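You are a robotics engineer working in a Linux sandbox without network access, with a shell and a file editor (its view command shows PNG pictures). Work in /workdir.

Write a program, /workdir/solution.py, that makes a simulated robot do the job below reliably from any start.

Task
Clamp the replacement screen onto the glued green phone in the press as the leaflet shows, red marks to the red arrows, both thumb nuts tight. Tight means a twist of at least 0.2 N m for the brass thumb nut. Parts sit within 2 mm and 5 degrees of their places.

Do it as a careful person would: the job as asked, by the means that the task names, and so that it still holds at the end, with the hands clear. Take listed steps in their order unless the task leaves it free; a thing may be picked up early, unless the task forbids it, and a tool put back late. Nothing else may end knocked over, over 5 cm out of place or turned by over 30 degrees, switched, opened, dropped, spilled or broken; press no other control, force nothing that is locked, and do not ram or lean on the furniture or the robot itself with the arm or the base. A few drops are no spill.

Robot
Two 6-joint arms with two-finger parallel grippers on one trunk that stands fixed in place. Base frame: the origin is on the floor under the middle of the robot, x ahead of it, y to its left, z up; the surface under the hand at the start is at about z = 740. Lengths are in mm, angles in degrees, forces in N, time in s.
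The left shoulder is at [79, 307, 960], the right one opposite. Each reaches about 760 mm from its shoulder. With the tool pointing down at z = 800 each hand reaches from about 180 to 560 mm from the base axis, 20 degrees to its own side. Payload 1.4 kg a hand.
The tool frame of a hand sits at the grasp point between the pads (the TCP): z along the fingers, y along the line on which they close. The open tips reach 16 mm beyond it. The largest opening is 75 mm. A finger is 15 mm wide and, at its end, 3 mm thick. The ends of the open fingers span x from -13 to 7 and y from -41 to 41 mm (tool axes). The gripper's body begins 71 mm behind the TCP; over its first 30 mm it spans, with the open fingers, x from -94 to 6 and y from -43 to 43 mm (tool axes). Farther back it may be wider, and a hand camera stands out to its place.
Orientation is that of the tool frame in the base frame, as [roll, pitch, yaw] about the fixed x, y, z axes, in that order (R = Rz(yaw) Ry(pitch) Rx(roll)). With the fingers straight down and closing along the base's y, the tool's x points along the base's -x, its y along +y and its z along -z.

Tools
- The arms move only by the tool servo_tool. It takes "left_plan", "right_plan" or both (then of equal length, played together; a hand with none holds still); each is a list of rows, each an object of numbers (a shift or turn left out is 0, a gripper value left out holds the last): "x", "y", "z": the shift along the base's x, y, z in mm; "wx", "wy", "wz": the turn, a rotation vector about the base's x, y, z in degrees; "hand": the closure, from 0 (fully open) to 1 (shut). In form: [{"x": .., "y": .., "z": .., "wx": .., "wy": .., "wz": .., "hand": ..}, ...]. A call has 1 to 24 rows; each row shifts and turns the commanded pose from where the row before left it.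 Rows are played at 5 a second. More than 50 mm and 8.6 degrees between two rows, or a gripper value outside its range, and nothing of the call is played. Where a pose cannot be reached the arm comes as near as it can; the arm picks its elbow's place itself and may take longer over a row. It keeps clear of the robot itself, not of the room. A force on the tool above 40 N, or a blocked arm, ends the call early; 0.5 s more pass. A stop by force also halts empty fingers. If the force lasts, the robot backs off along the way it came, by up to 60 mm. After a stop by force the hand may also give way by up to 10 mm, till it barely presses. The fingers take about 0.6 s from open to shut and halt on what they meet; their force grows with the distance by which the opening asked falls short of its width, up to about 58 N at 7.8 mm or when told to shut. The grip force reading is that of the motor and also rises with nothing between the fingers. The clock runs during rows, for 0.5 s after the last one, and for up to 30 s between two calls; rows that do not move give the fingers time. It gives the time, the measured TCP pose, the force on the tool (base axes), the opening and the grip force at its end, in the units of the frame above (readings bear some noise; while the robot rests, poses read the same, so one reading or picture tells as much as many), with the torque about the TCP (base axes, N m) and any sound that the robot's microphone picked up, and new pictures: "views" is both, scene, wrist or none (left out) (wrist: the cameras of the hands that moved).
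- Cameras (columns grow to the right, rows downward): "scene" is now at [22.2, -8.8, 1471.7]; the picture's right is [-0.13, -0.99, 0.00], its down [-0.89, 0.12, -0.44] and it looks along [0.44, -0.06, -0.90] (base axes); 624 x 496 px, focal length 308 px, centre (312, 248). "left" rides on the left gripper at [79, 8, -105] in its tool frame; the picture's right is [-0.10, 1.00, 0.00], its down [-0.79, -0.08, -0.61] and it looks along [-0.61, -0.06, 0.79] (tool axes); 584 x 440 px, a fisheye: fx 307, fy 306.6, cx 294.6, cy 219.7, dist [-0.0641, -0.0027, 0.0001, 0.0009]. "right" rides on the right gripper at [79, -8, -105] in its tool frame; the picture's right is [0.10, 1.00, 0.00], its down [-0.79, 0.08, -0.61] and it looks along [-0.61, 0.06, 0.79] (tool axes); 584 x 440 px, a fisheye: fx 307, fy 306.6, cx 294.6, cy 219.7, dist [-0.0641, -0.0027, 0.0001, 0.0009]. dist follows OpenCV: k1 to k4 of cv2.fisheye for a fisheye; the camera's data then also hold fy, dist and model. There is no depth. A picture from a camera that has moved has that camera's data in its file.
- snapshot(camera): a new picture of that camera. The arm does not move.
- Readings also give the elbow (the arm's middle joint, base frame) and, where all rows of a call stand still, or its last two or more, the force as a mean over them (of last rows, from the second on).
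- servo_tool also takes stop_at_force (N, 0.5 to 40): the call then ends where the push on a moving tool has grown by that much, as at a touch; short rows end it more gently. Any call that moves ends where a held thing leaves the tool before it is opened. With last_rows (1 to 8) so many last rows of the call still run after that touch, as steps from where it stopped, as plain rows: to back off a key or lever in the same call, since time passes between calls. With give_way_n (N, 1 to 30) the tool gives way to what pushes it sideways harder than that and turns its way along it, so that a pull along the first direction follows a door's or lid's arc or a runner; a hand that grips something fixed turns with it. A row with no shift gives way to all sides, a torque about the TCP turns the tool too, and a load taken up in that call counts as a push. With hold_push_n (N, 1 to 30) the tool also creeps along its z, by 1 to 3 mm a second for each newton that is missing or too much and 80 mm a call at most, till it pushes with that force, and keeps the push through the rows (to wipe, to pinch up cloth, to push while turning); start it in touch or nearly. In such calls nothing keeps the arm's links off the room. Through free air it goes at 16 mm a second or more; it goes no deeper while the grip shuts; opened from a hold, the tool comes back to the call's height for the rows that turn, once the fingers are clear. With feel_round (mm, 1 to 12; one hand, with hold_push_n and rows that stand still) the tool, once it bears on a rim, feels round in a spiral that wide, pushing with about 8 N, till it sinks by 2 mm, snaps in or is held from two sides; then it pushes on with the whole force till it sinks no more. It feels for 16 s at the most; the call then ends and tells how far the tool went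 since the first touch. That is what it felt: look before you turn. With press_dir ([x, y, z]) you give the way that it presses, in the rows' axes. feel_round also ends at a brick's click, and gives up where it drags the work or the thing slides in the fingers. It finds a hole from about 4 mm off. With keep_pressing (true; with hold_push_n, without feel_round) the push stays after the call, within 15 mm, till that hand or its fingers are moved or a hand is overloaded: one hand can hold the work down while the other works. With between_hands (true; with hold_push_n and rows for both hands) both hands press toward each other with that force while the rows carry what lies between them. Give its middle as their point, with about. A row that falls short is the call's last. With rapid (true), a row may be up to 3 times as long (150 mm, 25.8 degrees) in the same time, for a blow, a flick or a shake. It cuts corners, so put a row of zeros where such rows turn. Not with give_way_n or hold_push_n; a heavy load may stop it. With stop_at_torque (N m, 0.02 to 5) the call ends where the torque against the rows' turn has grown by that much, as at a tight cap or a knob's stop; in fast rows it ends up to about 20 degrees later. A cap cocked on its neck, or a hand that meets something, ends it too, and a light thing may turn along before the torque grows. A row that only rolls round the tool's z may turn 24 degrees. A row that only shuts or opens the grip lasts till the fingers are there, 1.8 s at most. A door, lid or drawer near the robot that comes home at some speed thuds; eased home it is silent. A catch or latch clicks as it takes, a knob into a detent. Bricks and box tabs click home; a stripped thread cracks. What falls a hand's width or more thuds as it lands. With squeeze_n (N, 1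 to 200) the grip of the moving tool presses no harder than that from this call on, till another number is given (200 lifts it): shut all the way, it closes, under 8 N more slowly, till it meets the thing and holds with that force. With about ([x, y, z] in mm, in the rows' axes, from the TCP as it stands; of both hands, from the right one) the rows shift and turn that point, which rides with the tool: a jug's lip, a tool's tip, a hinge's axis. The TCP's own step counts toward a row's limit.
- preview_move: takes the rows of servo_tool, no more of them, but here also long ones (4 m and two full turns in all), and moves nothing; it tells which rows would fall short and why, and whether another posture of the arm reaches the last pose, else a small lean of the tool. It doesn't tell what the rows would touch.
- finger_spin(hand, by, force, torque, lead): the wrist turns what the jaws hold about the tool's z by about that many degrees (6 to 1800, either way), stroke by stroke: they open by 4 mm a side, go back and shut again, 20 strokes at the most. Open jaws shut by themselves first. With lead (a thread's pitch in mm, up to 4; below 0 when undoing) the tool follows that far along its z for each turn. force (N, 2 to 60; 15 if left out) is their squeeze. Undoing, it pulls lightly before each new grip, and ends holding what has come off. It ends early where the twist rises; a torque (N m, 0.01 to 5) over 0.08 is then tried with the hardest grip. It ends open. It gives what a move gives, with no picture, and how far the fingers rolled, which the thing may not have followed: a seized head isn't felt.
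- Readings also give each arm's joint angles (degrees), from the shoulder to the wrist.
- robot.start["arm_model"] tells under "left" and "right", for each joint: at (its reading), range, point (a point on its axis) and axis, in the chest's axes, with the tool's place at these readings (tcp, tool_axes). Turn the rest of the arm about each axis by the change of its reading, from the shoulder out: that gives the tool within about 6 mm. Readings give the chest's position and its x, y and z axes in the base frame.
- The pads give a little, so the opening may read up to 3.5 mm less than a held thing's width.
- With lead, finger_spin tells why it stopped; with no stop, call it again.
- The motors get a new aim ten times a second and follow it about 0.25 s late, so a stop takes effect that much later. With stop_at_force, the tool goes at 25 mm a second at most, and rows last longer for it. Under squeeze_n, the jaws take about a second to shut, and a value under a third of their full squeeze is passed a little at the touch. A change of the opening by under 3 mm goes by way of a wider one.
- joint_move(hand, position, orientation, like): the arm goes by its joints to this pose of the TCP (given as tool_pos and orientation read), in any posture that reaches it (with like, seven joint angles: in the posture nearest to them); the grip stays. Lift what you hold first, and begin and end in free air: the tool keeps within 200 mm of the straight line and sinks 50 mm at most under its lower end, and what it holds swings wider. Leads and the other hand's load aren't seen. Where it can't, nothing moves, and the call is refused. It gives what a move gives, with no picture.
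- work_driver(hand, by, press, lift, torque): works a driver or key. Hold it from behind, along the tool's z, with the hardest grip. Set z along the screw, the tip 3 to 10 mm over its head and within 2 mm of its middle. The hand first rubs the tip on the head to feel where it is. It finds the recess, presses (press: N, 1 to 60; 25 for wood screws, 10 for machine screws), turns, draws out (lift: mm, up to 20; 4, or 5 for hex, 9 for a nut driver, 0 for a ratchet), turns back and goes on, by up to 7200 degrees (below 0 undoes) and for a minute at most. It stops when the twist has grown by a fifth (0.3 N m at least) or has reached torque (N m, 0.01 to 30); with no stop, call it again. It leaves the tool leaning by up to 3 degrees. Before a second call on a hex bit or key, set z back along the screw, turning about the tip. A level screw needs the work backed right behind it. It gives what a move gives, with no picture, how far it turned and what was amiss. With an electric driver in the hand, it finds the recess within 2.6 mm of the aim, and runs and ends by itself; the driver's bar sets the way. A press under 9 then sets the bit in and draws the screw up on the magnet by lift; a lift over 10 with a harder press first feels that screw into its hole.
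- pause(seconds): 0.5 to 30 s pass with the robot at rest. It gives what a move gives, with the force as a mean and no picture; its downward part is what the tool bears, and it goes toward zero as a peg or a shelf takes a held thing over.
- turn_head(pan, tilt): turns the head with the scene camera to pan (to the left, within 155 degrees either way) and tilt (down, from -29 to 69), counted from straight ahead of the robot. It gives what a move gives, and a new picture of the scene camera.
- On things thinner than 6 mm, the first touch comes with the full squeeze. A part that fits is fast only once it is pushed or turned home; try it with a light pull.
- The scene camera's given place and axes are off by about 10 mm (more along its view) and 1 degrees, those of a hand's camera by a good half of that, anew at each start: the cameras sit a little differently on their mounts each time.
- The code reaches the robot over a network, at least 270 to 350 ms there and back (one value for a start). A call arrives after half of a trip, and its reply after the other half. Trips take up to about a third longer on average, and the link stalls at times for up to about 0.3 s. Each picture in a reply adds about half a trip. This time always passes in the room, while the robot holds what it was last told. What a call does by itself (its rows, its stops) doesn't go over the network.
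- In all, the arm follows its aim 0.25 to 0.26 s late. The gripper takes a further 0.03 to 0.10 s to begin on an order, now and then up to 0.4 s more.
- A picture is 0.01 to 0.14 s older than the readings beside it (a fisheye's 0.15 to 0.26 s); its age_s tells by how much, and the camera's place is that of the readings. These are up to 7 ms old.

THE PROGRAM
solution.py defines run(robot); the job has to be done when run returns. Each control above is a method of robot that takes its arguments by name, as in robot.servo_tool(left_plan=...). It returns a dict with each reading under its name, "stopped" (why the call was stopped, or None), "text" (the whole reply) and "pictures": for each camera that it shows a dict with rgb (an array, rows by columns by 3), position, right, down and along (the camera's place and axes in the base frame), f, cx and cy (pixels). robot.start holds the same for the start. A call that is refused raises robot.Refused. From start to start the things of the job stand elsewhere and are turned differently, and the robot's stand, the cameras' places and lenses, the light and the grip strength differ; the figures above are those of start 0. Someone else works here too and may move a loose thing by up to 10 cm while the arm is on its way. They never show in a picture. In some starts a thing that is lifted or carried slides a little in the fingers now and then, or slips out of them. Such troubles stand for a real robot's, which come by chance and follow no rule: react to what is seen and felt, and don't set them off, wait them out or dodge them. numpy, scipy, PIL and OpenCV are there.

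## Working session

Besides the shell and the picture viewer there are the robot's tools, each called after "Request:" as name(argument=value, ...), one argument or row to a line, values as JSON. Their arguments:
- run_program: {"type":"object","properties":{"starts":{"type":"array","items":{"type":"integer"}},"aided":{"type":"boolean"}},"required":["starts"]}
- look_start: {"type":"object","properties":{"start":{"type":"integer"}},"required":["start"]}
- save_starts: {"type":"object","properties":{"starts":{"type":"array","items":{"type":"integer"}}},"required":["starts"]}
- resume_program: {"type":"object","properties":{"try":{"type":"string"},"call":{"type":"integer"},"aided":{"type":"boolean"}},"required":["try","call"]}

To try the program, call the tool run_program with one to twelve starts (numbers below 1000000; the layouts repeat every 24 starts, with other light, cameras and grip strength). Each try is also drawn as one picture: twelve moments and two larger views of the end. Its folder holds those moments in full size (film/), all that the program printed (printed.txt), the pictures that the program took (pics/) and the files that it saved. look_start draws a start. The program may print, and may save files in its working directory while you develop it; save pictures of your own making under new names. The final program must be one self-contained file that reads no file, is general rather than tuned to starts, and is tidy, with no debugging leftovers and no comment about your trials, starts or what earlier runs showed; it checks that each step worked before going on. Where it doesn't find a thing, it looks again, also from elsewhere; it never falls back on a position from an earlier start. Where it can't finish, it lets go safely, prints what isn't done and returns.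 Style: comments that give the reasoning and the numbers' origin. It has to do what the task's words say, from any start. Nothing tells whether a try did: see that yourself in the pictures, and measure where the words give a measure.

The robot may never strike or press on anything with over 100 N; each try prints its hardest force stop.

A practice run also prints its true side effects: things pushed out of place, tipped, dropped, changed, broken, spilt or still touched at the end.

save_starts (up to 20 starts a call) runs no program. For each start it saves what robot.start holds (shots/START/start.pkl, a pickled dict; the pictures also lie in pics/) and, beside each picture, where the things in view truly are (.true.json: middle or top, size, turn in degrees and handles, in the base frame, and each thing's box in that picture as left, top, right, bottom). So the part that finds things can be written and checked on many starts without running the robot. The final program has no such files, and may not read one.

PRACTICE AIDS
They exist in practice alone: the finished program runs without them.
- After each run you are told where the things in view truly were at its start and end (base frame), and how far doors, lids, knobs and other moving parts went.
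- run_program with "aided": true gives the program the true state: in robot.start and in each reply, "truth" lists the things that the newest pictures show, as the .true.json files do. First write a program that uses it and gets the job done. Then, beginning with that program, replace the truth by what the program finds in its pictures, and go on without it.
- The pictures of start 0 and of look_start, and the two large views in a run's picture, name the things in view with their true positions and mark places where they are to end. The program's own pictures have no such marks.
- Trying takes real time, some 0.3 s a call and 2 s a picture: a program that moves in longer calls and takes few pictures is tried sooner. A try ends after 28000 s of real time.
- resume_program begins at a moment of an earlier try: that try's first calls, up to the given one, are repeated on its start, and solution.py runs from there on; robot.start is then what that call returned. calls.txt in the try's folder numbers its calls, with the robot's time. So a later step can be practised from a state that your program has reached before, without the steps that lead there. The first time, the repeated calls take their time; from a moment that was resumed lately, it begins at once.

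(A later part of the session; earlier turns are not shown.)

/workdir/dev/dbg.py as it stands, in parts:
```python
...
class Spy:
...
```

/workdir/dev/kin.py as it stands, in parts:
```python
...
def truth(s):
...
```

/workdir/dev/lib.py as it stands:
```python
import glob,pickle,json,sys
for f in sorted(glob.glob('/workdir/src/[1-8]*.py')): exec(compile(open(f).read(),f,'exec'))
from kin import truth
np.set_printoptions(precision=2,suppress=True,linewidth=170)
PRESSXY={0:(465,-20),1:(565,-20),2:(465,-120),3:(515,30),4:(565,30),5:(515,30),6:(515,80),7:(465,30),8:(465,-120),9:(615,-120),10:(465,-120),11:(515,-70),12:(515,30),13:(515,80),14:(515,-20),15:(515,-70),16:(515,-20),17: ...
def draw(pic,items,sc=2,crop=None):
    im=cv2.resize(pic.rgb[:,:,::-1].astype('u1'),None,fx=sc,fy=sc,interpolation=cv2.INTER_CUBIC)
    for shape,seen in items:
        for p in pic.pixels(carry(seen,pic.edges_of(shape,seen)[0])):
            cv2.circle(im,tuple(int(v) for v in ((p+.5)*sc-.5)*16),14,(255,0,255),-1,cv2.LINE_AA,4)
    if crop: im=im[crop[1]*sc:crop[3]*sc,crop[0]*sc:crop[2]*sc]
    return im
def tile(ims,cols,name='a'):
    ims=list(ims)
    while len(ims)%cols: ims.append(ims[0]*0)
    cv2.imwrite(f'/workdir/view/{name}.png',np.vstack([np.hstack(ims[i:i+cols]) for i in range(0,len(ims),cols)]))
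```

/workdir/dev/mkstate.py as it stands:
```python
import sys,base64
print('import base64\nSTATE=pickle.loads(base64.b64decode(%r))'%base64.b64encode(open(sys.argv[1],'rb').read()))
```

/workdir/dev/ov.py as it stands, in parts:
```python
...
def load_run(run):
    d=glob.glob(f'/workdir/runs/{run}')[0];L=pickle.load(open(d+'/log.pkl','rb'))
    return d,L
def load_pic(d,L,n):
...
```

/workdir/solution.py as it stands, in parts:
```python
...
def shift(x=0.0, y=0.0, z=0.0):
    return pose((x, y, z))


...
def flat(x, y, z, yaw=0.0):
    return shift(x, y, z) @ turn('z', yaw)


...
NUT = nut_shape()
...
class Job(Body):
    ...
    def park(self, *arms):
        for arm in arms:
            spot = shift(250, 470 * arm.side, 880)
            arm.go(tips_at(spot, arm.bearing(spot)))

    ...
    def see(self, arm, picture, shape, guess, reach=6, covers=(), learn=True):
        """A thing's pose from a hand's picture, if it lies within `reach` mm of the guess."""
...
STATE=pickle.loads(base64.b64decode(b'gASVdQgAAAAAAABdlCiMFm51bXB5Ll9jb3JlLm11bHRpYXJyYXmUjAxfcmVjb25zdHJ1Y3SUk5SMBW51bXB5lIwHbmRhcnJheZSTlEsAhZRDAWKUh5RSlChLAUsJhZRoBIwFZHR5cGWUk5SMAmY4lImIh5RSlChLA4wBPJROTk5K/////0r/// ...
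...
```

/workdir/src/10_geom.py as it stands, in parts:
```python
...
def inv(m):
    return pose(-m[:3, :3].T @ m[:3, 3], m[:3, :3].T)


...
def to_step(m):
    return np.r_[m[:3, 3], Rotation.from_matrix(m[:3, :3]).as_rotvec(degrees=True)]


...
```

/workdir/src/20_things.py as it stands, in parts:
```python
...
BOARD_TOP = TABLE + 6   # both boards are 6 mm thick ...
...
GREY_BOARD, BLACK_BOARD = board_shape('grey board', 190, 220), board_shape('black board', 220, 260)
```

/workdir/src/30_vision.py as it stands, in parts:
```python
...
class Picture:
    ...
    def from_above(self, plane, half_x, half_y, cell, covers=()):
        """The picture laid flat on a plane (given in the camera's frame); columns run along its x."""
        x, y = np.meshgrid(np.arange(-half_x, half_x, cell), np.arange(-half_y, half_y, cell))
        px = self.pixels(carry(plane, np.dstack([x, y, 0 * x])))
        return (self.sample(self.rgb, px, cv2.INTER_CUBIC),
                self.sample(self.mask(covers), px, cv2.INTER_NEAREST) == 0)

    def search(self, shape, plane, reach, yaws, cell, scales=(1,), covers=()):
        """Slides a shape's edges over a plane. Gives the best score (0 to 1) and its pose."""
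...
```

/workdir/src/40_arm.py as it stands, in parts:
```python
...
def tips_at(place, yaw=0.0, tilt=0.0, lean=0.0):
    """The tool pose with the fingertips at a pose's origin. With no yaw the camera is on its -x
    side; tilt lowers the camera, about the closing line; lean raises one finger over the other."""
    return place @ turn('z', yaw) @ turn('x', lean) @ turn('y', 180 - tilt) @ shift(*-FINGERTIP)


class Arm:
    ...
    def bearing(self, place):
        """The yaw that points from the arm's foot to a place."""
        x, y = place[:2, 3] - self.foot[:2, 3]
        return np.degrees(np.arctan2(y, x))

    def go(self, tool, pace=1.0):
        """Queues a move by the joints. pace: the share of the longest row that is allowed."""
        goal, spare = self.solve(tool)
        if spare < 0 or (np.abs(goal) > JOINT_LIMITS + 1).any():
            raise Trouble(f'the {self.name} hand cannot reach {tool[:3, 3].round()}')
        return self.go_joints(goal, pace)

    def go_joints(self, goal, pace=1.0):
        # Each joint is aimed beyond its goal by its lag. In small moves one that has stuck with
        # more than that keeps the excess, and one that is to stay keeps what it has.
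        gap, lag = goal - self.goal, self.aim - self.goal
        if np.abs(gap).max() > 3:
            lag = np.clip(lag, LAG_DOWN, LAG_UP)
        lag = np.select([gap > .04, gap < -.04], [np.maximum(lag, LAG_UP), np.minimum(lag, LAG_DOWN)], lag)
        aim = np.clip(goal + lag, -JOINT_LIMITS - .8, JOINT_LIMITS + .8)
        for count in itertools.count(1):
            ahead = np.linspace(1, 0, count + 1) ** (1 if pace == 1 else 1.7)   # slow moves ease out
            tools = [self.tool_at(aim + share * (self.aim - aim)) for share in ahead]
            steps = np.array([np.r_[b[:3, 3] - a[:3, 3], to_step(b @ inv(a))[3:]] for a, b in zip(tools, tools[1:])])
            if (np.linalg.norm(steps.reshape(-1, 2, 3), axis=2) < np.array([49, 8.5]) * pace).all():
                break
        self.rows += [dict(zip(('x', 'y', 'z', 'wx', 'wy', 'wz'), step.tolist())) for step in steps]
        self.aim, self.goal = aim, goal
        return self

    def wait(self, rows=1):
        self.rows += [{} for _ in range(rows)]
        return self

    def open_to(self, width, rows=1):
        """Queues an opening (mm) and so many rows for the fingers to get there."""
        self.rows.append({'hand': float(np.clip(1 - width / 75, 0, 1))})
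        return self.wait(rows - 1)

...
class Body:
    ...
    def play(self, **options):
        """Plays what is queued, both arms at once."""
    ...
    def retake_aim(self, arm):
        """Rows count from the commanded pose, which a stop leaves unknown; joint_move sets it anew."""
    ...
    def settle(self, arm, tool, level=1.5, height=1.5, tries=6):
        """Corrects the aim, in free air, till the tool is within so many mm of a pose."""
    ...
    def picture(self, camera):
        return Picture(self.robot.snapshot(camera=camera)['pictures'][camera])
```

View /workdir/view/b.png

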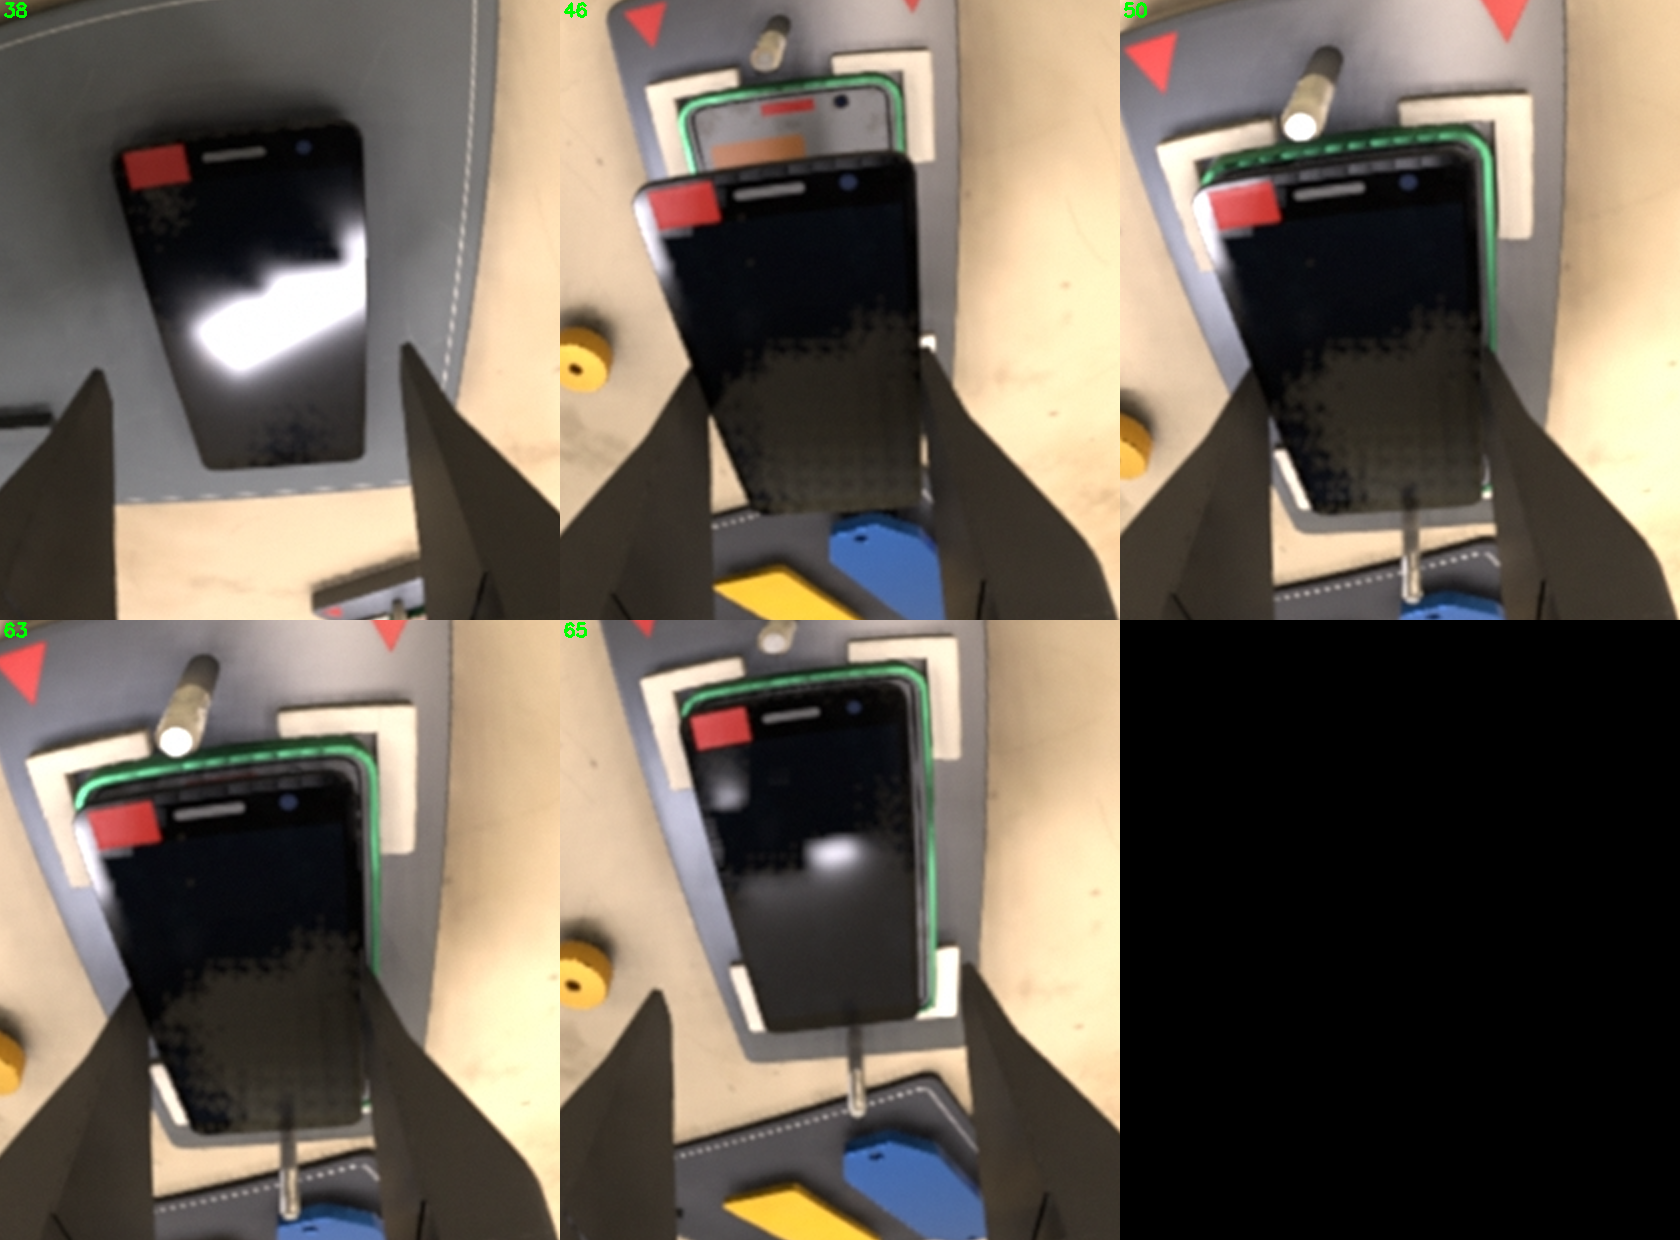

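```bash
cd /workdir && sed -i 's/(1 if pace == 1 else 1.7)/(1 if pace >= 1 else 1.7)/' src/40_arm.py && cat > dev/e8.py <<'EOF'
def run(robot):
    j=Job(Spy(robot))
    for a,s in zip(j.arms,STATE): a.belief,a.doubt,a.mount=s
    a=j.right;j.retake_aim(a)
    c=shift(*a.tips[:3,3]);b=a.bearing(c)
    def tr(): print('   truth',[(t['name'][:9],t['centre'],t['yaw'],t['tilt']) for t in j.robot.last['truth'] if 'nut' in t['name'] or 'press base' in t['name'] or 'plate' in t['name']])
    def st(s): print(s,j.robot.last['clock'],'tips',a.tips[:3,3]-c[:3,3],'lag',a.aim-a.joints,'F',a.force,'T',a.torque,a.opening)
    def sweep(f,t,step):
        for y in np.linspace(f,t,int(np.ceil(abs(t-f)/step))+1)[1:]: a.go(tips_at(c,b+y),3)
    j.picture('right');tr();print([t for t in j.robot.last['truth'] if 'nut' in t['name']])
    y=0
    for k in range(12):
        sweep(y,-90,10);a.wait(2);j.play(rapid=True,squeeze_n=10);st('turned')
        tz=a.torque[2]
        a.open_to(45,2);sweep(-90,90,23);a.wait(1);j.play(rapid=True);st('back')
        top=a.tips[2,3]+7
        n=j.see(a,j.picture('right'),NUT,flat(*c[:2,3],top),8,learn=False);tr()
        c=shift(*n[:2,3],n[2,3]-7)
        a.go(tips_at(c,b+90),.3);j.settle(a,tips_at(c,b+90),1.2,1.5,3)
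        a.open_to(0,3);j.play(squeeze_n=10);st('shut');y=90
        if abs(tz)>.22: break
    a.open_to(0,3);j.play(squeeze_n=40);st('hard')
    for y in range(89,70,-1):
        a.go(tips_at(c,b+y)).wait(2);j.play();st(y)
        if abs(a.torque[2])>.6: break
    j.picture('right');tr()
    a.open_to(45,3);j.play();st('open');j.picture('right');tr()
EOF
(cat src/[1-8]*.py dev/dbg.py; python3 dev/mkstate.py runs/010_start0/state.pkl; cat dev/e8.py) > solution.py; cat dev/e5.py dev/e4.py | head -50
```

```text
np.set_printoptions(precision=2,suppress=True,linewidth=170)
def run(robot):
    b=Body(robot);rng=np.random.default_rng(1)
    for a in b.arms:
        j=a.joints;b.retake_aim(a);print('retake',a.joints-j)
    for a in b.arms: a.go(tips_at(shift(250,480*a.side,900),a.bearing(shift(250,480*a.side)))).wait()
    b.play()
    for a in b.arms: print(a.aim-a.joints)
    robot.turn_head(pan=0,tilt=58)
    a=b.right
    for x,tilt in ((440,8),(480,15)):
      for i in range(5):
        T=tips_at(shift(*(np.array([x,0,815])+rng.uniform(-4,4,3))),90+rng.uniform(-1,1),tilt)
        a.go(shift(z=25)@T).go(T,.3).wait();b.play()
        e=lambda T:np.r_[a.tips[:3,3]-carry(T,FINGERTIP),to_step(a.tool@inv(T))[3:]]
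        print('first',e(T))
        for k in range(4):
            j=a.joints;b.settle(a,T,.01,.01,1);print('    ',e(T),a.joints-j,a.aim-a.joints)
        T=shift(z=-4)@T;a.go(T).wait();b.play();print('  down',e(T))
      print(a.lags)
def run(robot):
    x=X(robot);h='right';rng=np.random.default_rng(1)
    p0=np.array([480,0,830.]);R=ori(90,15)
    x.go('left',[250,480,950],ori(0))
    x.go(h,p0+[0,0,20],R)
    def play(Q):
        P=[x.cmd[h]]+[fk(h,q) for q in Q]
        rows=[dict(zip(('x','y','z','wx','wy','wz'),map(float,np.r_[b[0]-a[0],Ro.from_matrix(b[1]@a[1].T).as_rotvec(degrees=True)]))) for a,b in zip(P,P[1:])]
        x.r=robot.servo_tool(right_plan=rows);x.cmd[h]=P[-1]
    def rep(tag,p):
        m=x.meas(h);print(tag,m[0]-p,Ro.from_matrix(m[1]@R.T).as_rotvec(degrees=True),ik(h,*x.cmd[h])[0]-ik(h,*m)[0])
    for mode in ('runup','dither'):
      for i in range(7):
        p=p0+rng.uniform(-1.5,1.5,3);q=lambda z:ik(h,p+[0,0,z],R)[0]
        if mode=='runup': play([q(15),q(30)+[1.5,0,0,2,3,3],q(30)+[1.5,0,0,2,3,3],q(22)+[1,0,0,1,2,2],q(15)+[.5,0,0,.5,1,1],q(8),q(4),q(0),q(0)])
        else:
            A=np.array([.6,1.8,1.3,1.2,1.2,1.2])
            play([q(0)+A*a*(-1)**k for k,a in enumerate(np.linspace(1.6,.2,12))]+[q(0)])
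        rep(mode,p)
        if i==6:
            for k in range(2): x.r=robot.pause(seconds=1.5);rep('  wait',p)
        if i>=5 and mode=='runup':
            for z in (1.5,3,4.5,6,7.5,9): play([q(-z)]);rep('  on',p-[0,0,z])
```

Request:
resume_program(
  try="013_start0",
  call=150,
  aided=true,
)

```text
start 0: the program ran to its end; ended at 410 s after 92 calls; force stops 0; side effects: none; picture: runs/014_start0/film.png
truly, at the start (base frame, mm): glued green phone middle [439.0, 298.0, 757.0], turned -120.0 degrees; replacement screen middle [522.0, 250.0, 754.0], turned -120.0 degrees; yellow rubber pad middle [415.0, -297.0, 756.0], turned -68.0 degrees; blue pressure plate middle [496.0, -263.0, 757.0], turned -68.0 degrees; brass thumb nut middle [411.0, -393.0, 753.0], turned 101.0 degrees; brass thumb nut middle [365.0, -57.0, 747.0], turned -20.0 degrees; black press board middle [418.0, -295.0, 747.0], turned -68.0 degrees; screen press base middle [465.0, -20.0, 765.0], turned -90.0 degrees; grey screen board middle [479.0, 275.0, 746.0], turned -120.0 degrees
truly, at the end (base frame, mm): replacement screen middle [442.0, -21.0, 762.0], turned -90.0 degrees; yellow rubber pad middle [449.0, -19.0, 766.0], turned -90.0 degrees; blue pressure plate middle [466.0, -20.0, 773.0], turned -90.0 degrees; brass thumb nut middle [465.0, -98.0, 783.0], turned 55.0 degrees; screen press base middle [465.0, -20.0, 765.0], turned -90.0 degrees; black press board middle [418.0, -295.0, 747.0], turned -68.0 degrees; press leaflet middle [773.0, -45.0, 873.0], turned -82.0 degrees; grey screen board middle [479.0, 275.0, 746.0], turned -120.0 degrees
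9
87 384.4 tips [-1.14 -0.87 -1.24] lag [ 0.17  0.56 -0.98  0.29  0.31  1.04] F [-3.  -2.2  0.1] T [-0.01  0.1   0.06] 25.9
86 385.8 tips [-1.24 -0.49 -1.22] lag [ 0.12  0.59 -1.18  0.33 -0.38  0.94] F [-3.2 -2.1 -0.7] T [0.02 0.06 0.06] 25.9
85 387.2 tips [-0.67 -1.39 -1.2 ] lag [-0.05  0.51 -1.21  0.2  -0.34  0.92] F [-3.7 -3.1 -0.8] T [-0.02 -0.24  0.04] 25.9
84 388.7 tips [-1.04 -0.4  -1.1 ] lag [ 0.16  0.54 -1.54  0.36 -0.29  0.98] F [-2.7 -2.9  0.9] T [-0.02  0.1   0.09] 25.9
83 390.1 tips [-0.73 -0.58 -0.99] lag [ 0.11  0.55 -1.64  0.35  0.2   0.93] F [-2.  -1.2  0.6] T [-0.05  0.1   0.07] 25.9
82 391.6 tips [-0.51 -1.31 -1.15] lag [-0.08  0.26 -1.21 -0.18 -0.39  0.85] F [-3.2 -2.4  0.8] T [-0.01 -0.03  0.06] 25.9
81 393.0 tips [-1.08  0.09 -0.65] lag [ 0.06 -1.06  0.38 -0.59 -0.43  1.24] F [ 3.4  1.2 -0.6] T [-0.08  0.23  0.08] 25.9
80 394.5 tips [-0.55 -1.21 -1.44] lag [-0.09  0.59 -0.55 -0.41 -0.48  1.02] F [-2.5 -1.9  0.2] T [-0.08  0.13  0.06] 25.9
79 395.9 tips [-1.38 -0.46 -1.22] lag [ 0.1   0.62 -0.82  0.23 -0.53  1.07] F [-2.1 -4.  -0.9] T [0.   0.   0.06] 25.9
78 397.3 tips [-0.96 -1.15 -1.41] lag [-0.14  0.71 -1.29  0.49 -0.58  1.19] F [-2.4 -1.2  0.4] T [-0.01  0.13  0.06] 25.9
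77 398.8 tips [-1.03 -1.12 -1.27] lag [-0.09  0.44 -1.11  0.19 -0.6   0.77] F [-3.7 -2.3  0.4] T [-0.03 -0.19  0.07] 25.9
76 400.2 tips [-0.38 -0.89 -0.48] lag [-0.04 -0.97 -1.22 -0.38 -0.65  0.83] F [-0.7 -1.9 -2.3] T [-0.11  0.02  0.06] 25.9
75 401.7 tips [-0.55 -0.82 -1.05] lag [ 0.02  0.4  -1.01 -0.13 -0.61  1.06] F [-1.1 -0.9  0.6] T [-0.01 -0.13  0.07] 25.9
74 403.1 tips [-0.7  -0.33 -0.55] lag [-0.02 -0.94 -1.18 -0.36 -0.65  1.35] F [ 0.6 -1.3 -4. ] T [-0.11 -0.02  0.07] 25.9
73 404.6 tips [-0.43 -1.54 -1.21] lag [-0.01  0.53 -1.25  0.18 -0.6   1.11] F [-3.2 -1.7 -1.1] T [-0.03 -0.1   0.06] 25.9
72 406.0 tips [-1.03 -0.57 -1.  ] lag [ 0.08  0.39 -1.07 -0.07  0.11  0.63] F [-3.7 -3.5 -1.2] T [ 0.05 -0.12  0.02] 25.9
71 407.4 tips [ 0.1  -1.59 -0.5 ] lag [-0.05 -0.95 -1.21 -0.36 -0.47  0.92] F [-0.1 -0.6 -2.7] T [-0.06  0.01  0.05] 25.9
   truth [('blue pres', [466.0, -20.0, 773.0], -90.0, 4), ('brass thu', [465.0, -98.0, 783.0], 55.0, 0), ('screen pr', [465.0, -20.0, 765.0], -90.0, 0)]
open 409.5 tips [ 0.52 -1.25 -0.1 ] lag [-0.03 -0.89 -1.21 -0.28 -0.39  0.91] F [ 0.  -0.4 -1. ] T [-0.07  0.01  0.04] 44.9
   truth [('blue pres', [466.0, -20.0, 773.0], -90.0, 4), ('brass thu', [465.0, -98.0, 783.0], 55.0, 0), ('screen pr', [465.0, -20.0, 765.0], -90.0, 0)]
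```

```bash
cd /workdir && head -76 runs/014_start0/printed.txt | grep -v '^back' | sed 's/ off \[.*//; s/score [0-9.]* //; s/ vs guess.*//' | cut -c1-190
```

```text
   truth [('blue pres', [465.0, -20.0, 772.0], -90.0, 4), ('brass thu', [465.0, -98.0, 789.0], -32.0, 0), ('screen pr', [465.0, -20.0, 765.0], -90.0, 0)]
[{'name': 'brass thumb nut', 'centre': [465.0, -98.0, 789.0], 'size': [27.0, 27.0, 15.0], 'yaw': -32.0, 'tilt': 0, 'foot_top_z': [781.0, 796.0]}]
turned 228.5 tips [ 1.28 -0.35 -0.83] lag [-0.21 -1.06  0.42 -0.06  0.01  0.72] F [ 1.9  2.  -1.2] T [-0.03  0.02  0.03] 26.8
  see#8 r nut share 0.97 hits 27 at [459.83 -91.82 798.65   0.87  -0.12   3.  ]
   truth [('blue pres', [465.0, -20.0, 772.0], -90.0, 4), ('brass thu', [465.0, -98.0, 789.0], -121.0, 0), ('screen pr', [465.0, -20.0, 765.0], -90.0, 0)]
  settle True in 3 calls, to call 11 [-0.08  1.11 -0.35  0.05 -0.17  0.19]
shut 238.6 tips [-1.03 -0.46 -0.64] lag [ 0.09  0.61  0.23  0.11  0.2  -0.38] F [0.9 0.2 2. ] T [ 0.02  0.02 -0.01] 27.1
turned 243.5 tips [-0.27 -1.3  -1.27] lag [-0.09 -1.33  0.76 -0.74 -0.48  0.89] F [2.3 0.9 0. ] T [-0.02 -0.04  0.08] 27.1
  see#15 r nut share 0.94 hits 26 at [459.29 -91.96 797.52  -0.79   1.53  -1.5 ]
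   truth [('blue pres', [465.0, -20.0, 772.0], -90.0, 4), ('brass thu', [465.0, -98.0, 788.0], 62.0, 0), ('screen pr', [465.0, -20.0, 765.0], -90.0, 0)]
  settle True in 1 calls, to call 16 [-0.27  0.05 -1.31  0.04 -0.08 -0.01]
shut 251.0 tips [-0.53  0.56 -1.12] lag [ 0.24 -1.01  0.03 -0.07  0.33  0.31] F [ 1.8  1.8 -0.3] T [-0.03  0.05 -0.03] 26.6
turned 255.8 tips [ 0.21 -1.47 -2.38] lag [-0.21 -1.44  0.77 -0.57 -0.22  0.9 ] F [ 3.2  0.7 -0.3] T [ 0.02 -0.07  0.05] 26.6
  see#20 r nut share 0.90 hits 25 at [459.46 -92.01 797.44  -0.58   0.79  -1.5 ]
   truth [('blue pres', [465.0, -20.0, 772.0], -90.0, 4), ('brass thu', [465.0, -98.0, 788.0], -117.0, 0), ('screen pr', [465.0, -20.0, 765.0], -90.0, 0)]
  settle True in 1 calls, to call 21 [-0.26  0.15 -0.53 -0.17  0.01  0.23]
shut 263.4 tips [-0.12 -0.33 -0.83] lag [ 0.24 -1.    0.09  0.02  0.2  -0.23] F [ 1.1  0.9 -0.1] T [-0.01 -0.01 -0.03] 27.0
turned 268.2 tips [ 0.19 -1.49 -1.8 ] lag [-0.08 -1.02  0.08  0.02 -0.58  0.68] F [0.8 0.8 0.3] T [-0.03  0.07  0.03] 26.0
  see#25 r nut share 0.92 hits 26 at [459.55 -92.03 796.63  -0.56   2.    -1.5 ]
   truth [('blue pres', [465.0, -20.0, 772.0], -90.0, 4), ('brass thu', [465.0, -98.0, 787.0], 72.0, 0), ('screen pr', [465.0, -20.0, 765.0], -90.0, 0)]
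  settle True in 1 calls, to call 26 [-0.54  0.16  0.39 -0.16 -0.   -0.06]
shut 275.9 tips [-0.8   0.02 -0.02] lag [ 0.27 -1.09  0.11 -0.16  0.31  0.18] F [2.3 1.3 0.8] T [-0.02  0.04 -0.03] 26.2
turned 280.7 tips [-0.39 -0.87 -0.74] lag [-0.1  -1.29  0.79 -0.76 -0.37  1.08] F [ 4.9  2.6 -0.2] T [-0.01 -0.02  0.1 ] 26.2
  see#30 r nut share 0.92 hits 26 at [459.04 -92.51 796.17  -1.03   1.68  -1.5 ]
   truth [('blue pres', [466.0, -20.0, 772.0], -90.0, 4), ('brass thu', [465.0, -98.0, 787.0], -106.0, 0), ('screen pr', [465.0, -20.0, 765.0], -90.0, 0)]
  settle True in 1 calls, to call 31 [ 0.61  0.18 -0.16 -0.07 -0.14  0.14]
shut 288.4 tips [ 0.03  0.18 -0.47] lag [ 0.22 -0.97 -0.    0.04  0.2  -0.2 ] F [ 2.4  1.4 -0.2] T [-0.02  0.03 -0.03] 26.1
turned 293.2 tips [-0.39  0.26 -1.77] lag [-0.16 -1.39  0.68 -0.48 -0.2   0.85] F [ 3.2  2.3 -0.1] T [-0.05  0.03  0.06] 26.1
  see#35 r nut share 0.94 hits 26 at [459.66 -92.42 795.59  -0.29   1.77  -1.5 ]
   truth [('blue pres', [466.0, -20.0, 772.0], -90.0, 4), ('brass thu', [465.0, -98.0, 786.0], 74.0, 0), ('screen pr', [465.0, -20.0, 765.0], -90.0, 0)]
  settle True in 3 calls, to call 38 [-0.1   0.21 -0.68  0.35 -0.21  0.05]
shut 303.3 tips [-0.74  0.67  1.53] lag [ 0.09 -0.84 -0.23 -0.87 -0.18  0.3 ] F [2.1 0.1 0.1] T [-0.03  0.02  0.01] 26.2
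turned 308.2 tips [-0.11 -0.71  0.35] lag [-0.2  -0.94  0.46 -0.46  0.11  1.03] F [2.  1.9 0.7] T [-0.03 -0.05  0.07] 26.2
  see#42 r nut share 0.94 hits 26 at [459.61 -92.16 795.36  -0.71   1.59  -1.5 ]
   truth [('blue pres', [466.0, -20.0, 772.0], -90.0, 4), ('brass thu', [465.0, -98.0, 786.0], -106.0, 0), ('screen pr', [465.0, -20.0, 765.0], -90.0, 0)]
  settle True in 1 calls, to call 43 [-1.06 -0.67 -1.23 -0.06  0.19 -0.1 ]
shut 315.8 tips [-0.92  0.81  1.16] lag [ 0.21 -0.88 -0.24 -0.06  0.3   0.37] F [ 2.7  1.8 -1.1] T [0.   0.1  0.01] 26.2
turned 320.9 tips [-0.63 -0.43 -0.58] lag [-0.17 -1.11  0.5  -0.55 -0.39  0.76] F [-0.4 -0.7 -0.5] T [-0.02  0.03  0.08] 26.2
  see#47 r nut share 0.95 hits 26 at [459.69 -92.12 794.76  -0.64   1.61  -1.5 ]
   truth [('blue pres', [466.0, -20.0, 772.0], -90.0, 4), ('brass thu', [465.0, -98.0, 785.0], 74.0, 0), ('screen pr', [465.0, -20.0, 765.0], -90.0, 0)]
  settle True in 1 calls, to call 48 [-0.28 -0.46 -0.64  0.11 -0.03  0.26]
shut 328.4 tips [-0.36 -0.48 -0.65] lag [ 0.21 -0.94 -0.06 -0.06  0.31 -0.1 ] F [2.  1.  0.3] T [-0.03 -0.05 -0.02] 26.2
turned 333.2 tips [-0.54 -0.38 -1.99] lag [-0.29 -1.44  0.82 -0.71 -0.02  0.75] F [2.6 1.3 0.3] T [-0.02 -0.03  0.06] 26.2
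  see#52 r nut share 0.92 hits 26 at [459.76 -92.12 794.74  -0.74   0.95  -1.5 ]
   truth [('blue pres', [466.0, -20.0, 772.0], -90.0, 4), ('brass thu', [465.0, -98.0, 785.0], -106.0, 0), ('screen pr', [465.0, -20.0, 765.0], -90.0, 0)]
  settle True in 1 calls, to call 53 [-0.97 -0.52 -0.42 -0.07  0.05  0.03]
shut 340.8 tips [-1.2   0.68  0.67] lag [ 0.1  -0.91 -0.08 -0.16  0.21  0.26] F [1.9 1.1 0.1] T [ 0.   -0.04  0.04] 26.4
turned 345.7 tips [-0.37 -0.7  -0.37] lag [-0.17 -1.12  0.59 -0.62 -0.49  0.75] F [3.2 1.1 0.1] T [-0.01  0.03  0.06] 26.4
  see#57 r nut share 0.94 hits 26 at [459.65 -92.29 793.81  -0.85   1.69  -1.5 ]
   truth [('blue pres', [466.0, -20.0, 772.0], -90.0, 4), ('brass thu', [465.0, -98.0, 784.0], 74.0, 0), ('screen pr', [465.0, -20.0, 765.0], -90.0, 0)]
  settle True in 1 calls, to call 58 [ 0.4   0.33 -0.2   0.18 -0.18  0.09]
shut 353.6 tips [-0.61  0.28 -0.6 ] lag [ 0.17 -0.87 -0.22  0.09  0.3   0.46] F [ 3.4  1.4 -0.2] T [-0.03  0.09  0.04] 26.0
turned 358.5 tips [-0.24 -0.4  -1.75] lag [-0.19 -1.09  0.21 -0.12 -0.49  0.44] F [ 2.7  1.3 -0.5] T [-0.03  0.13  0.03] 26.0
  see#62 r nut share 0.90 hits 25 at [459.82 -91.94 793.22  -0.93   1.34  -1.5 ]
   truth [('blue pres', [466.0, -20.0, 772.0], -90.0, 4), ('brass thu', [465.0, -98.0, 784.0], -106.0, 0), ('screen pr', [465.0, -20.0, 765.0], -90.0, 0)]
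  settle True in 1 calls, to call 63 [-0.54 -0.6   0.1  -0.1   0.08  0.22]
shut 366.1 tips [-0.96  0.08  1.6 ] lag [ 0.1  -1.01 -0.2  -0.26  0.31 -0.11] F [1.9 0.7 0. ] T [-0.01  0.    0.01] 26.3
turned 371.0 tips [-0.31 -0.89 -0.18] lag [-0.3  -1.12  0.71 -0.77 -0.22  0.77] F [ 2.9  0.6 -0.3] T [ 0.03 -0.07  0.05] 26.3
  see#67 r nut share 0.95 hits 26 at [459.68 -91.78 793.21  -0.15   1.69  -1.5 ]
   truth [('blue pres', [466.0, -20.0, 773.0], -90.0, 4), ('brass thu', [465.0, -98.0, 783.0], 74.0, 0), ('screen pr', [465.0, -20.0, 765.0], -90.0, 0)]
  settle True in 1 calls, to call 68 [-0.53 -0.99 -1.08 -0.18  0.19 -0.19]
shut 378.6 tips [-0.83 -0.49 -0.88] lag [ 0.16 -1.13  0.39 -0.52  0.29  0.2 ] F [ 2.2  0.3 -0.4] T [ 0.01 -0.03  0.05] 26.3
hard 380.1 tips [-0.72 -0.58 -0.78] lag [ 0.19 -1.12  0.39 -0.53  0.32  0.19] F [2.1 1.3 0.1] T [-0.07  0.07  0.  ] 25.9
89 381.5 tips [-0.93 -0.61 -1.38] lag [ 0.16  0.62 -0.6   0.26  0.26  0.99] F [-1.  -1.4 -0.3] T [-0.03  0.14  0.06] 25.9
```

```bash
cd /workdir && sed -n '217,222p' runs/014_start0/calls.txt; sed -i 's/^    y=0$/    y=90/; s/for k in range(12)/for k in range(10)/; s/abs(tz)>.22/abs(tz)>.17/' dev/e8.py; (cat src/[1-8]*.py dev/dbg.py; python3 dev/mkstate.py runs/010_start0/state.pkl; cat dev/e8.py) > solution.py
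```

```text
217 374.6 s snapshot
218 375.8 s servo_tool
219 378.6 s servo_tool
220 380.1 s servo_tool
221 381.5 s servo_tool
222 383.0 s servo_tool
```

Request:
resume_program(
  try="014_start0",
  call=219,
  aided=true,
)

```text
start 0: the program crashed; ended at 442 s after 30 calls; force stops 0; side effects: sp nut1 is still touched; picture: runs/015_start0/film.png
truly, at the start (base frame, mm): glued green phone middle [439.0, 298.0, 757.0], turned -120.0 degrees; replacement screen middle [522.0, 250.0, 754.0], turned -120.0 degrees; yellow rubber pad middle [415.0, -297.0, 756.0], turned -68.0 degrees; blue pressure plate middle [496.0, -263.0, 757.0], turned -68.0 degrees; brass thumb nut middle [411.0, -393.0, 753.0], turned 101.0 degrees; brass thumb nut middle [365.0, -57.0, 747.0], turned -20.0 degrees; black press board middle [418.0, -295.0, 747.0], turned -68.0 degrees; screen press base middle [465.0, -20.0, 765.0], turned -90.0 degrees; grey screen board middle [479.0, 275.0, 746.0], turned -120.0 degrees
truly, at the end (base frame, mm): replacement screen middle [442.0, -20.0, 762.0], turned -90.0 degrees; yellow rubber pad middle [449.0, -19.0, 771.0], turned -90.0 degrees; blue pressure plate middle [466.0, -21.0, 779.0], turned -90.0 degrees; brass thumb nut middle [411.0, -393.0, 753.0], turned 101.0 degrees; brass thumb nut middle [465.0, -98.0, 781.0], turned 33.0 degrees; screen press base middle [465.0, -20.0, 765.0], turned -90.0 degrees; black press board middle [418.0, -295.0, 747.0], turned -68.0 degrees; press leaflet middle [773.0, -45.0, 873.0], turned -82.0 degrees; grey screen board middle [479.0, 275.0, 746.0], turned -120.0 degrees
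2] 26.5
turned 416.8 tips [ 0.05 -0.8   0.22] lag [-0.25 -0.98  0.53 -0.54 -0.09  0.82] F [5.8 1.  1. ] T [-0.06  0.1   0.08] 26.5
back 420.1 tips [ 0.41 -0.6  -0.78] lag [ 0.29 -1.01  0.28 -0.19 -0.28 -0.37] F [ 3.   1.9 -0.7] T [-0.01 -0.01 -0.02] 45.2
  see#21 r nut score 0.94 share 0.92 hits 26 at [459.5  -91.78 791.15  -0.74   1.89  -1.5 ] vs guess [ 0.02  0.11  0.42 -0.74  1.89 -1.5 ] off [ 0.28 -0.09  0.38  0.58 -1.36 -1.69]
   truth [('blue pres', [466.0, -20.0, 777.0], -90.0, 7), ('brass thu', [465.0, -98.0, 782.0], -106.0, 0), ('screen pr', [465.0, -20.0, 765.0], -90.0, 0)]
  settle True in 1 calls, to call 22 [-0.66 -0.69 -0.41 -0.17  0.21  0.17]
shut 424.4 tips [-0.64 -0.21  1.18] lag [ 0.21 -0.96 -0.13 -0.27  0.22 -0.09] F [ 0.3 -0.6  0.7] T [ 0.02 -0.1   0.01] 26.4
turned 429.3 tips [ 0.14 -0.93 -0.39] lag [-0.13 -1.07  0.51 -0.3  -0.49  1.73] F [2.6 2.  0.5] T [-0.05  0.03  0.13] 26.2
back 432.5 tips [-0.3   0.65 -1.6 ] lag [ 0.14 -1.35  0.72 -0.6  -0.2  -0.17] F [ 1.4  0.7 -0.1] T [-0.02  0.05  0.01] 45.4
  see#26 r nut score 0.94 share 0.96 hits 27 at [459.53 -92.24 790.6   -0.5    0.84  -1.5 ] vs guess [ 0.03 -0.46  1.05 -0.5   0.84 -1.5 ] off [ 0.28 -0.09  0.38  0.58 -1.36 -1.69]
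   truth [('blue pres', [466.0, -21.0, 779.0], -90.0, 8), ('brass thu', [465.0, -98.0, 781.0], 77.0, 0), ('screen pr', [465.0, -20.0, 765.0], -90.0, 0)]
  settle True in 1 calls, to call 27 [-0.46 -1.14 -0.06  0.11  0.1  -0.01]
shut 436.9 tips [-0.06 -0.91  0.42] lag [-0.06 -0.88 -0.03  0.02  0.4   0.28] F [-0.2  0.6  0.1] T [ 0.05 -0.06  0.02] 26.4
  !call 29 servo_tool stopped in row 15 (right hand): the held thing left the tool; the commanded pose is now the measured one ['stopped in row 15 (right hand): the held thing left the tool; the commanded pose is now the measured one']
Traceback (most recent call last):
  File "solution.py", line 724, in run
    sweep(y,-90,10);a.wait(2);j.play(rapid=True,squeeze_n=10);st('turned')
                              ~~~~~~^^^^^^^^^^^^^^^^^^^^^^^^^
  File "solution.py", line 533, in play
    raise Trouble(f"a move ended early ({reply['stopped'] or 'out of reach'})")
<run_path>.Trouble: a move ended early (stopped in row 15 (right hand): the held thing left the tool; the commanded pose is now the measured one)
```

```bash
cd /workdir && cat runs/015_start0/printed.txt | grep -v '^back\|settle' | sed 's/ off \[.*//; s/score [0-9.]* //; s/ vs guess.*//' | cut -c1-190
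```

```text
   truth [('blue pres', [466.0, -20.0, 773.0], -90.0, 4), ('brass thu', [465.0, -98.0, 783.0], 74.0, 0), ('screen pr', [465.0, -20.0, 765.0], -90.0, 0)]
[{'name': 'brass thumb nut', 'centre': [465.0, -98.0, 783.0], 'size': [27.0, 27.0, 15.0], 'yaw': 74.0, 'tilt': 0, 'foot_top_z': [776.0, 791.0]}]
turned 387.3 tips [ 0.24  0.02 -0.86] lag [-0.14 -1.19  0.56 -0.35 -0.29  0.83] F [ 2.8  2.5 -0.2] T [-0.08  0.01  0.07] 26.1
  see#8 r nut share 0.98 hits 27 at [459.55 -92.44 792.6   -0.88   1.18  -1.5 ]
   truth [('blue pres', [466.0, -20.0, 774.0], -90.0, 5), ('brass thu', [465.0, -98.0, 783.0], -106.0, 0), ('screen pr', [465.0, -20.0, 765.0], -90.0, 0)]
shut 395.5 tips [-0.31  0.18 -1.38] lag [ 0.18 -0.98 -0.14  0.19 -0.29 -0.13] F [3.3 1.4 0. ] T [-0.04  0.02  0.03] 26.0
turned 400.3 tips [-0.37 -0.22 -2.33] lag [-0.27 -1.36  0.59 -0.38  0.09  0.85] F [1.4 1.7 0.5] T [-0.01 -0.1   0.01] 26.0
  see#13 r nut share 0.97 hits 27 at [459.48 -91.89 791.51  -0.26   1.93  -1.5 ]
   truth [('blue pres', [466.0, -20.0, 776.0], -90.0, 6), ('brass thu', [465.0, -98.0, 782.0], 75.0, 0), ('screen pr', [465.0, -20.0, 765.0], -90.0, 0)]
shut 411.8 tips [ 0.63 -1.83  1.21] lag [ 0.07 -0.89 -0.12 -0.7   0.34  0.3 ] F [0.7 1.1 0. ] T [-0.09  0.07  0.02] 26.5
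turned 416.8 tips [ 0.05 -0.8   0.22] lag [-0.25 -0.98  0.53 -0.54 -0.09  0.82] F [5.8 1.  1. ] T [-0.06  0.1   0.08] 26.5
  see#21 r nut share 0.92 hits 26 at [459.5  -91.78 791.15  -0.74   1.89  -1.5 ]
   truth [('blue pres', [466.0, -20.0, 777.0], -90.0, 7), ('brass thu', [465.0, -98.0, 782.0], -106.0, 0), ('screen pr', [465.0, -20.0, 765.0], -90.0, 0)]
shut 424.4 tips [-0.64 -0.21  1.18] lag [ 0.21 -0.96 -0.13 -0.27  0.22 -0.09] F [ 0.3 -0.6  0.7] T [ 0.02 -0.1   0.01] 26.4
turned 429.3 tips [ 0.14 -0.93 -0.39] lag [-0.13 -1.07  0.51 -0.3  -0.49  1.73] F [2.6 2.  0.5] T [-0.05  0.03  0.13] 26.2
  see#26 r nut share 0.96 hits 27 at [459.53 -92.24 790.6   -0.5    0.84  -1.5 ]
   truth [('blue pres', [466.0, -21.0, 779.0], -90.0, 8), ('brass thu', [465.0, -98.0, 781.0], 77.0, 0), ('screen pr', [465.0, -20.0, 765.0], -90.0, 0)]
shut 436.9 tips [-0.06 -0.91  0.42] lag [-0.06 -0.88 -0.03  0.02  0.4   0.28] F [-0.2  0.6  0.1] T [ 0.05 -0.06  0.02] 26.4
  !call 29 servo_tool stopped in row 15 (right hand): the held thing left the tool; the commanded pose is now the measured one ['stopped in row 15 (right hand): the held thing left the tool;
Traceback (most recent call last):
  File "solution.py", line 724, in run
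    sweep(y,-90,10);a.wait(2);j.play(rapid=True,squeeze_n=10);st('turned')
                              ~~~~~~^^^^^^^^^^^^^^^^^^^^^^^^^
  File "solution.py", line 533, in play
    raise Trouble(f"a move ended early ({reply['stopped'] or 'out of reach'})")
<run_path>.Trouble: a move ended early (stopped in row 15 (right hand): the held thing left the tool; the commanded pose is now the measured one)
```

```bash
cd /workdir && cat > dev/a16.py <<'EOF'
import sys;sys.path.insert(0,'dev')
from ov import *
ims=[]
for run,n in (('010_start0',46),('010_start7',38),('010_start0',38),('010_start7',31)):
    d,L=load_run(run);p=load_pic(d,L,n);e=[e for e in L if e['n']==n and e['shape']=='screen'][0]
    im,_=p.from_above(e['seen']@shift(-54),10,32,.1);im=np.clip(im,0,255)
    ims.append(np.ascontiguousarray((255*(im/255)**.7)[:,:,::-1].astype('u1').transpose(1,0,2)))
    lin=(im/255)**2.2
    for name,g,sl in (('red',lin[...,0]-lin[...,1],(60,230)),('slit',lin.mean(2),(230,400)),('dot',lin[...,2],(420,510))):
        g=g[sl[0]:sl[1],52:170];m=g>(np.percentile(g,99.3)+np.percentile(g,20))/2
        k,lab,st,c=cv2.connectedComponentsWithStats(m.astype('u1'));i=1+np.argmax(st[1:,4]);mm=lab==i
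        cx,cy=c[i];w=mm[int(cy)-3:int(cy)+4].sum(1).mean();h=mm[:,int(cx)-3:int(cx)+4].sum(0).mean()
        print(run,n,name,'x %.2f y %.2f  dx %.2f dy %.2f'%((cx+52)*.1-64,(cy+sl[0])*.1-32,w*.1,h*.1))
tile(ims,4,'b')
# boards
ims=[]
for s in (0,1,9):
    st=pickle.load(open(f'shots/{s}/start.pkl','rb'))
for run in ('009_start1','009_start9','010_start0','010_start7'):
    f=[f for f in sorted(glob.glob(f'runs/{run}/pics/*scene.png'))][-1];j=json.load(open(f[:-3]+'json'));j['rgb']=cv2.imread(f)[:,:,::-1];p=Picture(j)
    ims.append(cv2.imread(f)[60:400]);T=truth(int(run.split('start')[1]))
    for b,k in ((GREY_BOARD,'grey'),(BLACK_BOARD,'black')):
        sc,seen=p.search(b,inv(p.camera)@shift(500,330*(1 if k=='grey' else -1),BOARD_TOP),(200,250),np.arange(-180,0,4),3)
        print(run,k,round(sc,2),to_step(p.camera@seen),T[k]['centre'],T[k]['yaw'])
tile(ims,2,'a')
a=cv2.imread('view/a.png');b=cv2.imread('view/b.png');b=cv2.resize(b,(a.shape[1],b.shape[0]*a.shape[1]//b.shape[1]));cv2.imwrite('view/a.png',np.vstack([a,b]))
EOF
python3 dev/a16.py
```

```text
010_start0 46 red x -53.78 y -17.03  dx 8.60 dy 12.70
010_start0 46 slit x -54.09 y 0.07  dx 1.63 dy 12.73
010_start0 46 dot x -54.01 y 14.75  dx 2.64 dy 2.60
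010_start7 38 red x -53.76 y -17.04  dx 8.63 dy 12.70
010_start7 38 slit x -54.19 y 0.00  dx 1.64 dy 12.90
010_start7 38 dot x -54.21 y 14.75  dx 2.66 dy 2.70
010_start0 38 red x -53.75 y -17.06  dx 8.70 dy 12.74
010_start0 38 slit x -54.27 y -0.12  dx 1.61 dy 12.77
010_start0 38 dot x -54.34 y 14.69  dx 2.54 dy 2.60
010_start7 31 red x -53.78 y -17.04  dx 8.56 dy 12.70
010_start7 31 slit x -54.27 y -0.03  dx 1.60 dy 12.81
010_start7 31 dot x -54.33 y 14.74  dx 2.50 dy 2.67
009_start1 grey 0.98 [530. 300. 746.   0.   0. -68.] [529.0, 304.0, 746.0] -70.0
009_start1 black 0.99 [ 581. -333.  746.   -0.   -0. -100.] [576.0, -336.0, 747.0] -100.0
009_start9 grey 0.97 [533. 216. 746.  -0.   0. -68.] [544.0, 196.0, 746.0] -68.0
009_start9 black 0.98 [ 572. -354.  746.   -0.   -0.  -96.] [574.0, -376.0, 747.0] -97.0
010_start0 grey 0.98 [ 479.  285.  746.   -0.   -0. -120.] [479.0, 275.0, 746.0] -120.0
010_start0 black 0.98 [ 419. -273.  746.    0.    0.  -68.] [418.0, -295.0, 747.0] -68.0
010_start7 grey 0.98 [422. 294. 746.  -0.   0. -84.] [443.0, 279.0, 746.0] -83.0
010_start7 black 0.96 [ 353. -177.  746.   -0.    0.  -88.] [381.0, -193.0, 747.0] -89.0
```

View /workdir/view/a.png

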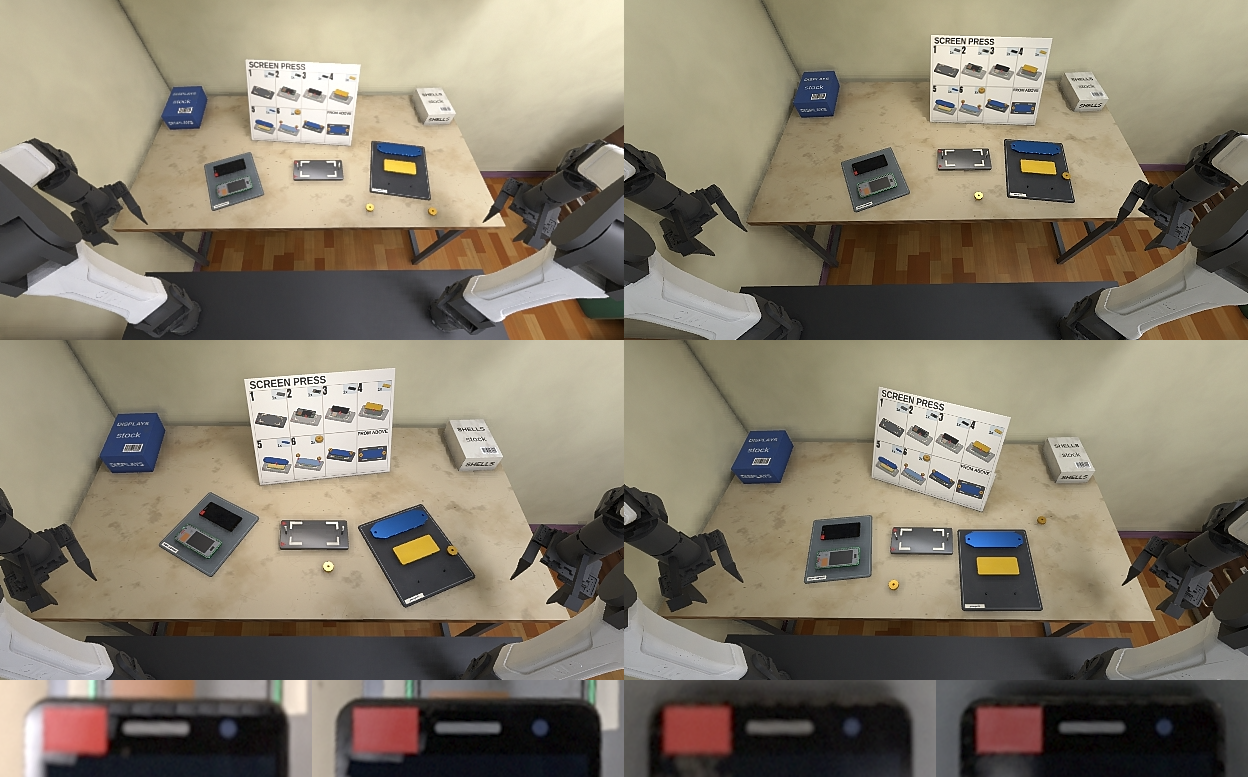

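```bash
cd /workdir && cat > dev/e9.py <<'EOF'
def run(robot):
    j=Job(Spy(robot));j.park(*j.arms);j.left.wait();j.play()
    r=j.robot.turn_head(pan=0,tilt=58)
    pickle.dump(r,open('survey.pkl','wb'))
EOF
(cat src/[1-8]*.py dev/dbg.py dev/e9.py) > solution.py
```

```text
(no output)
```

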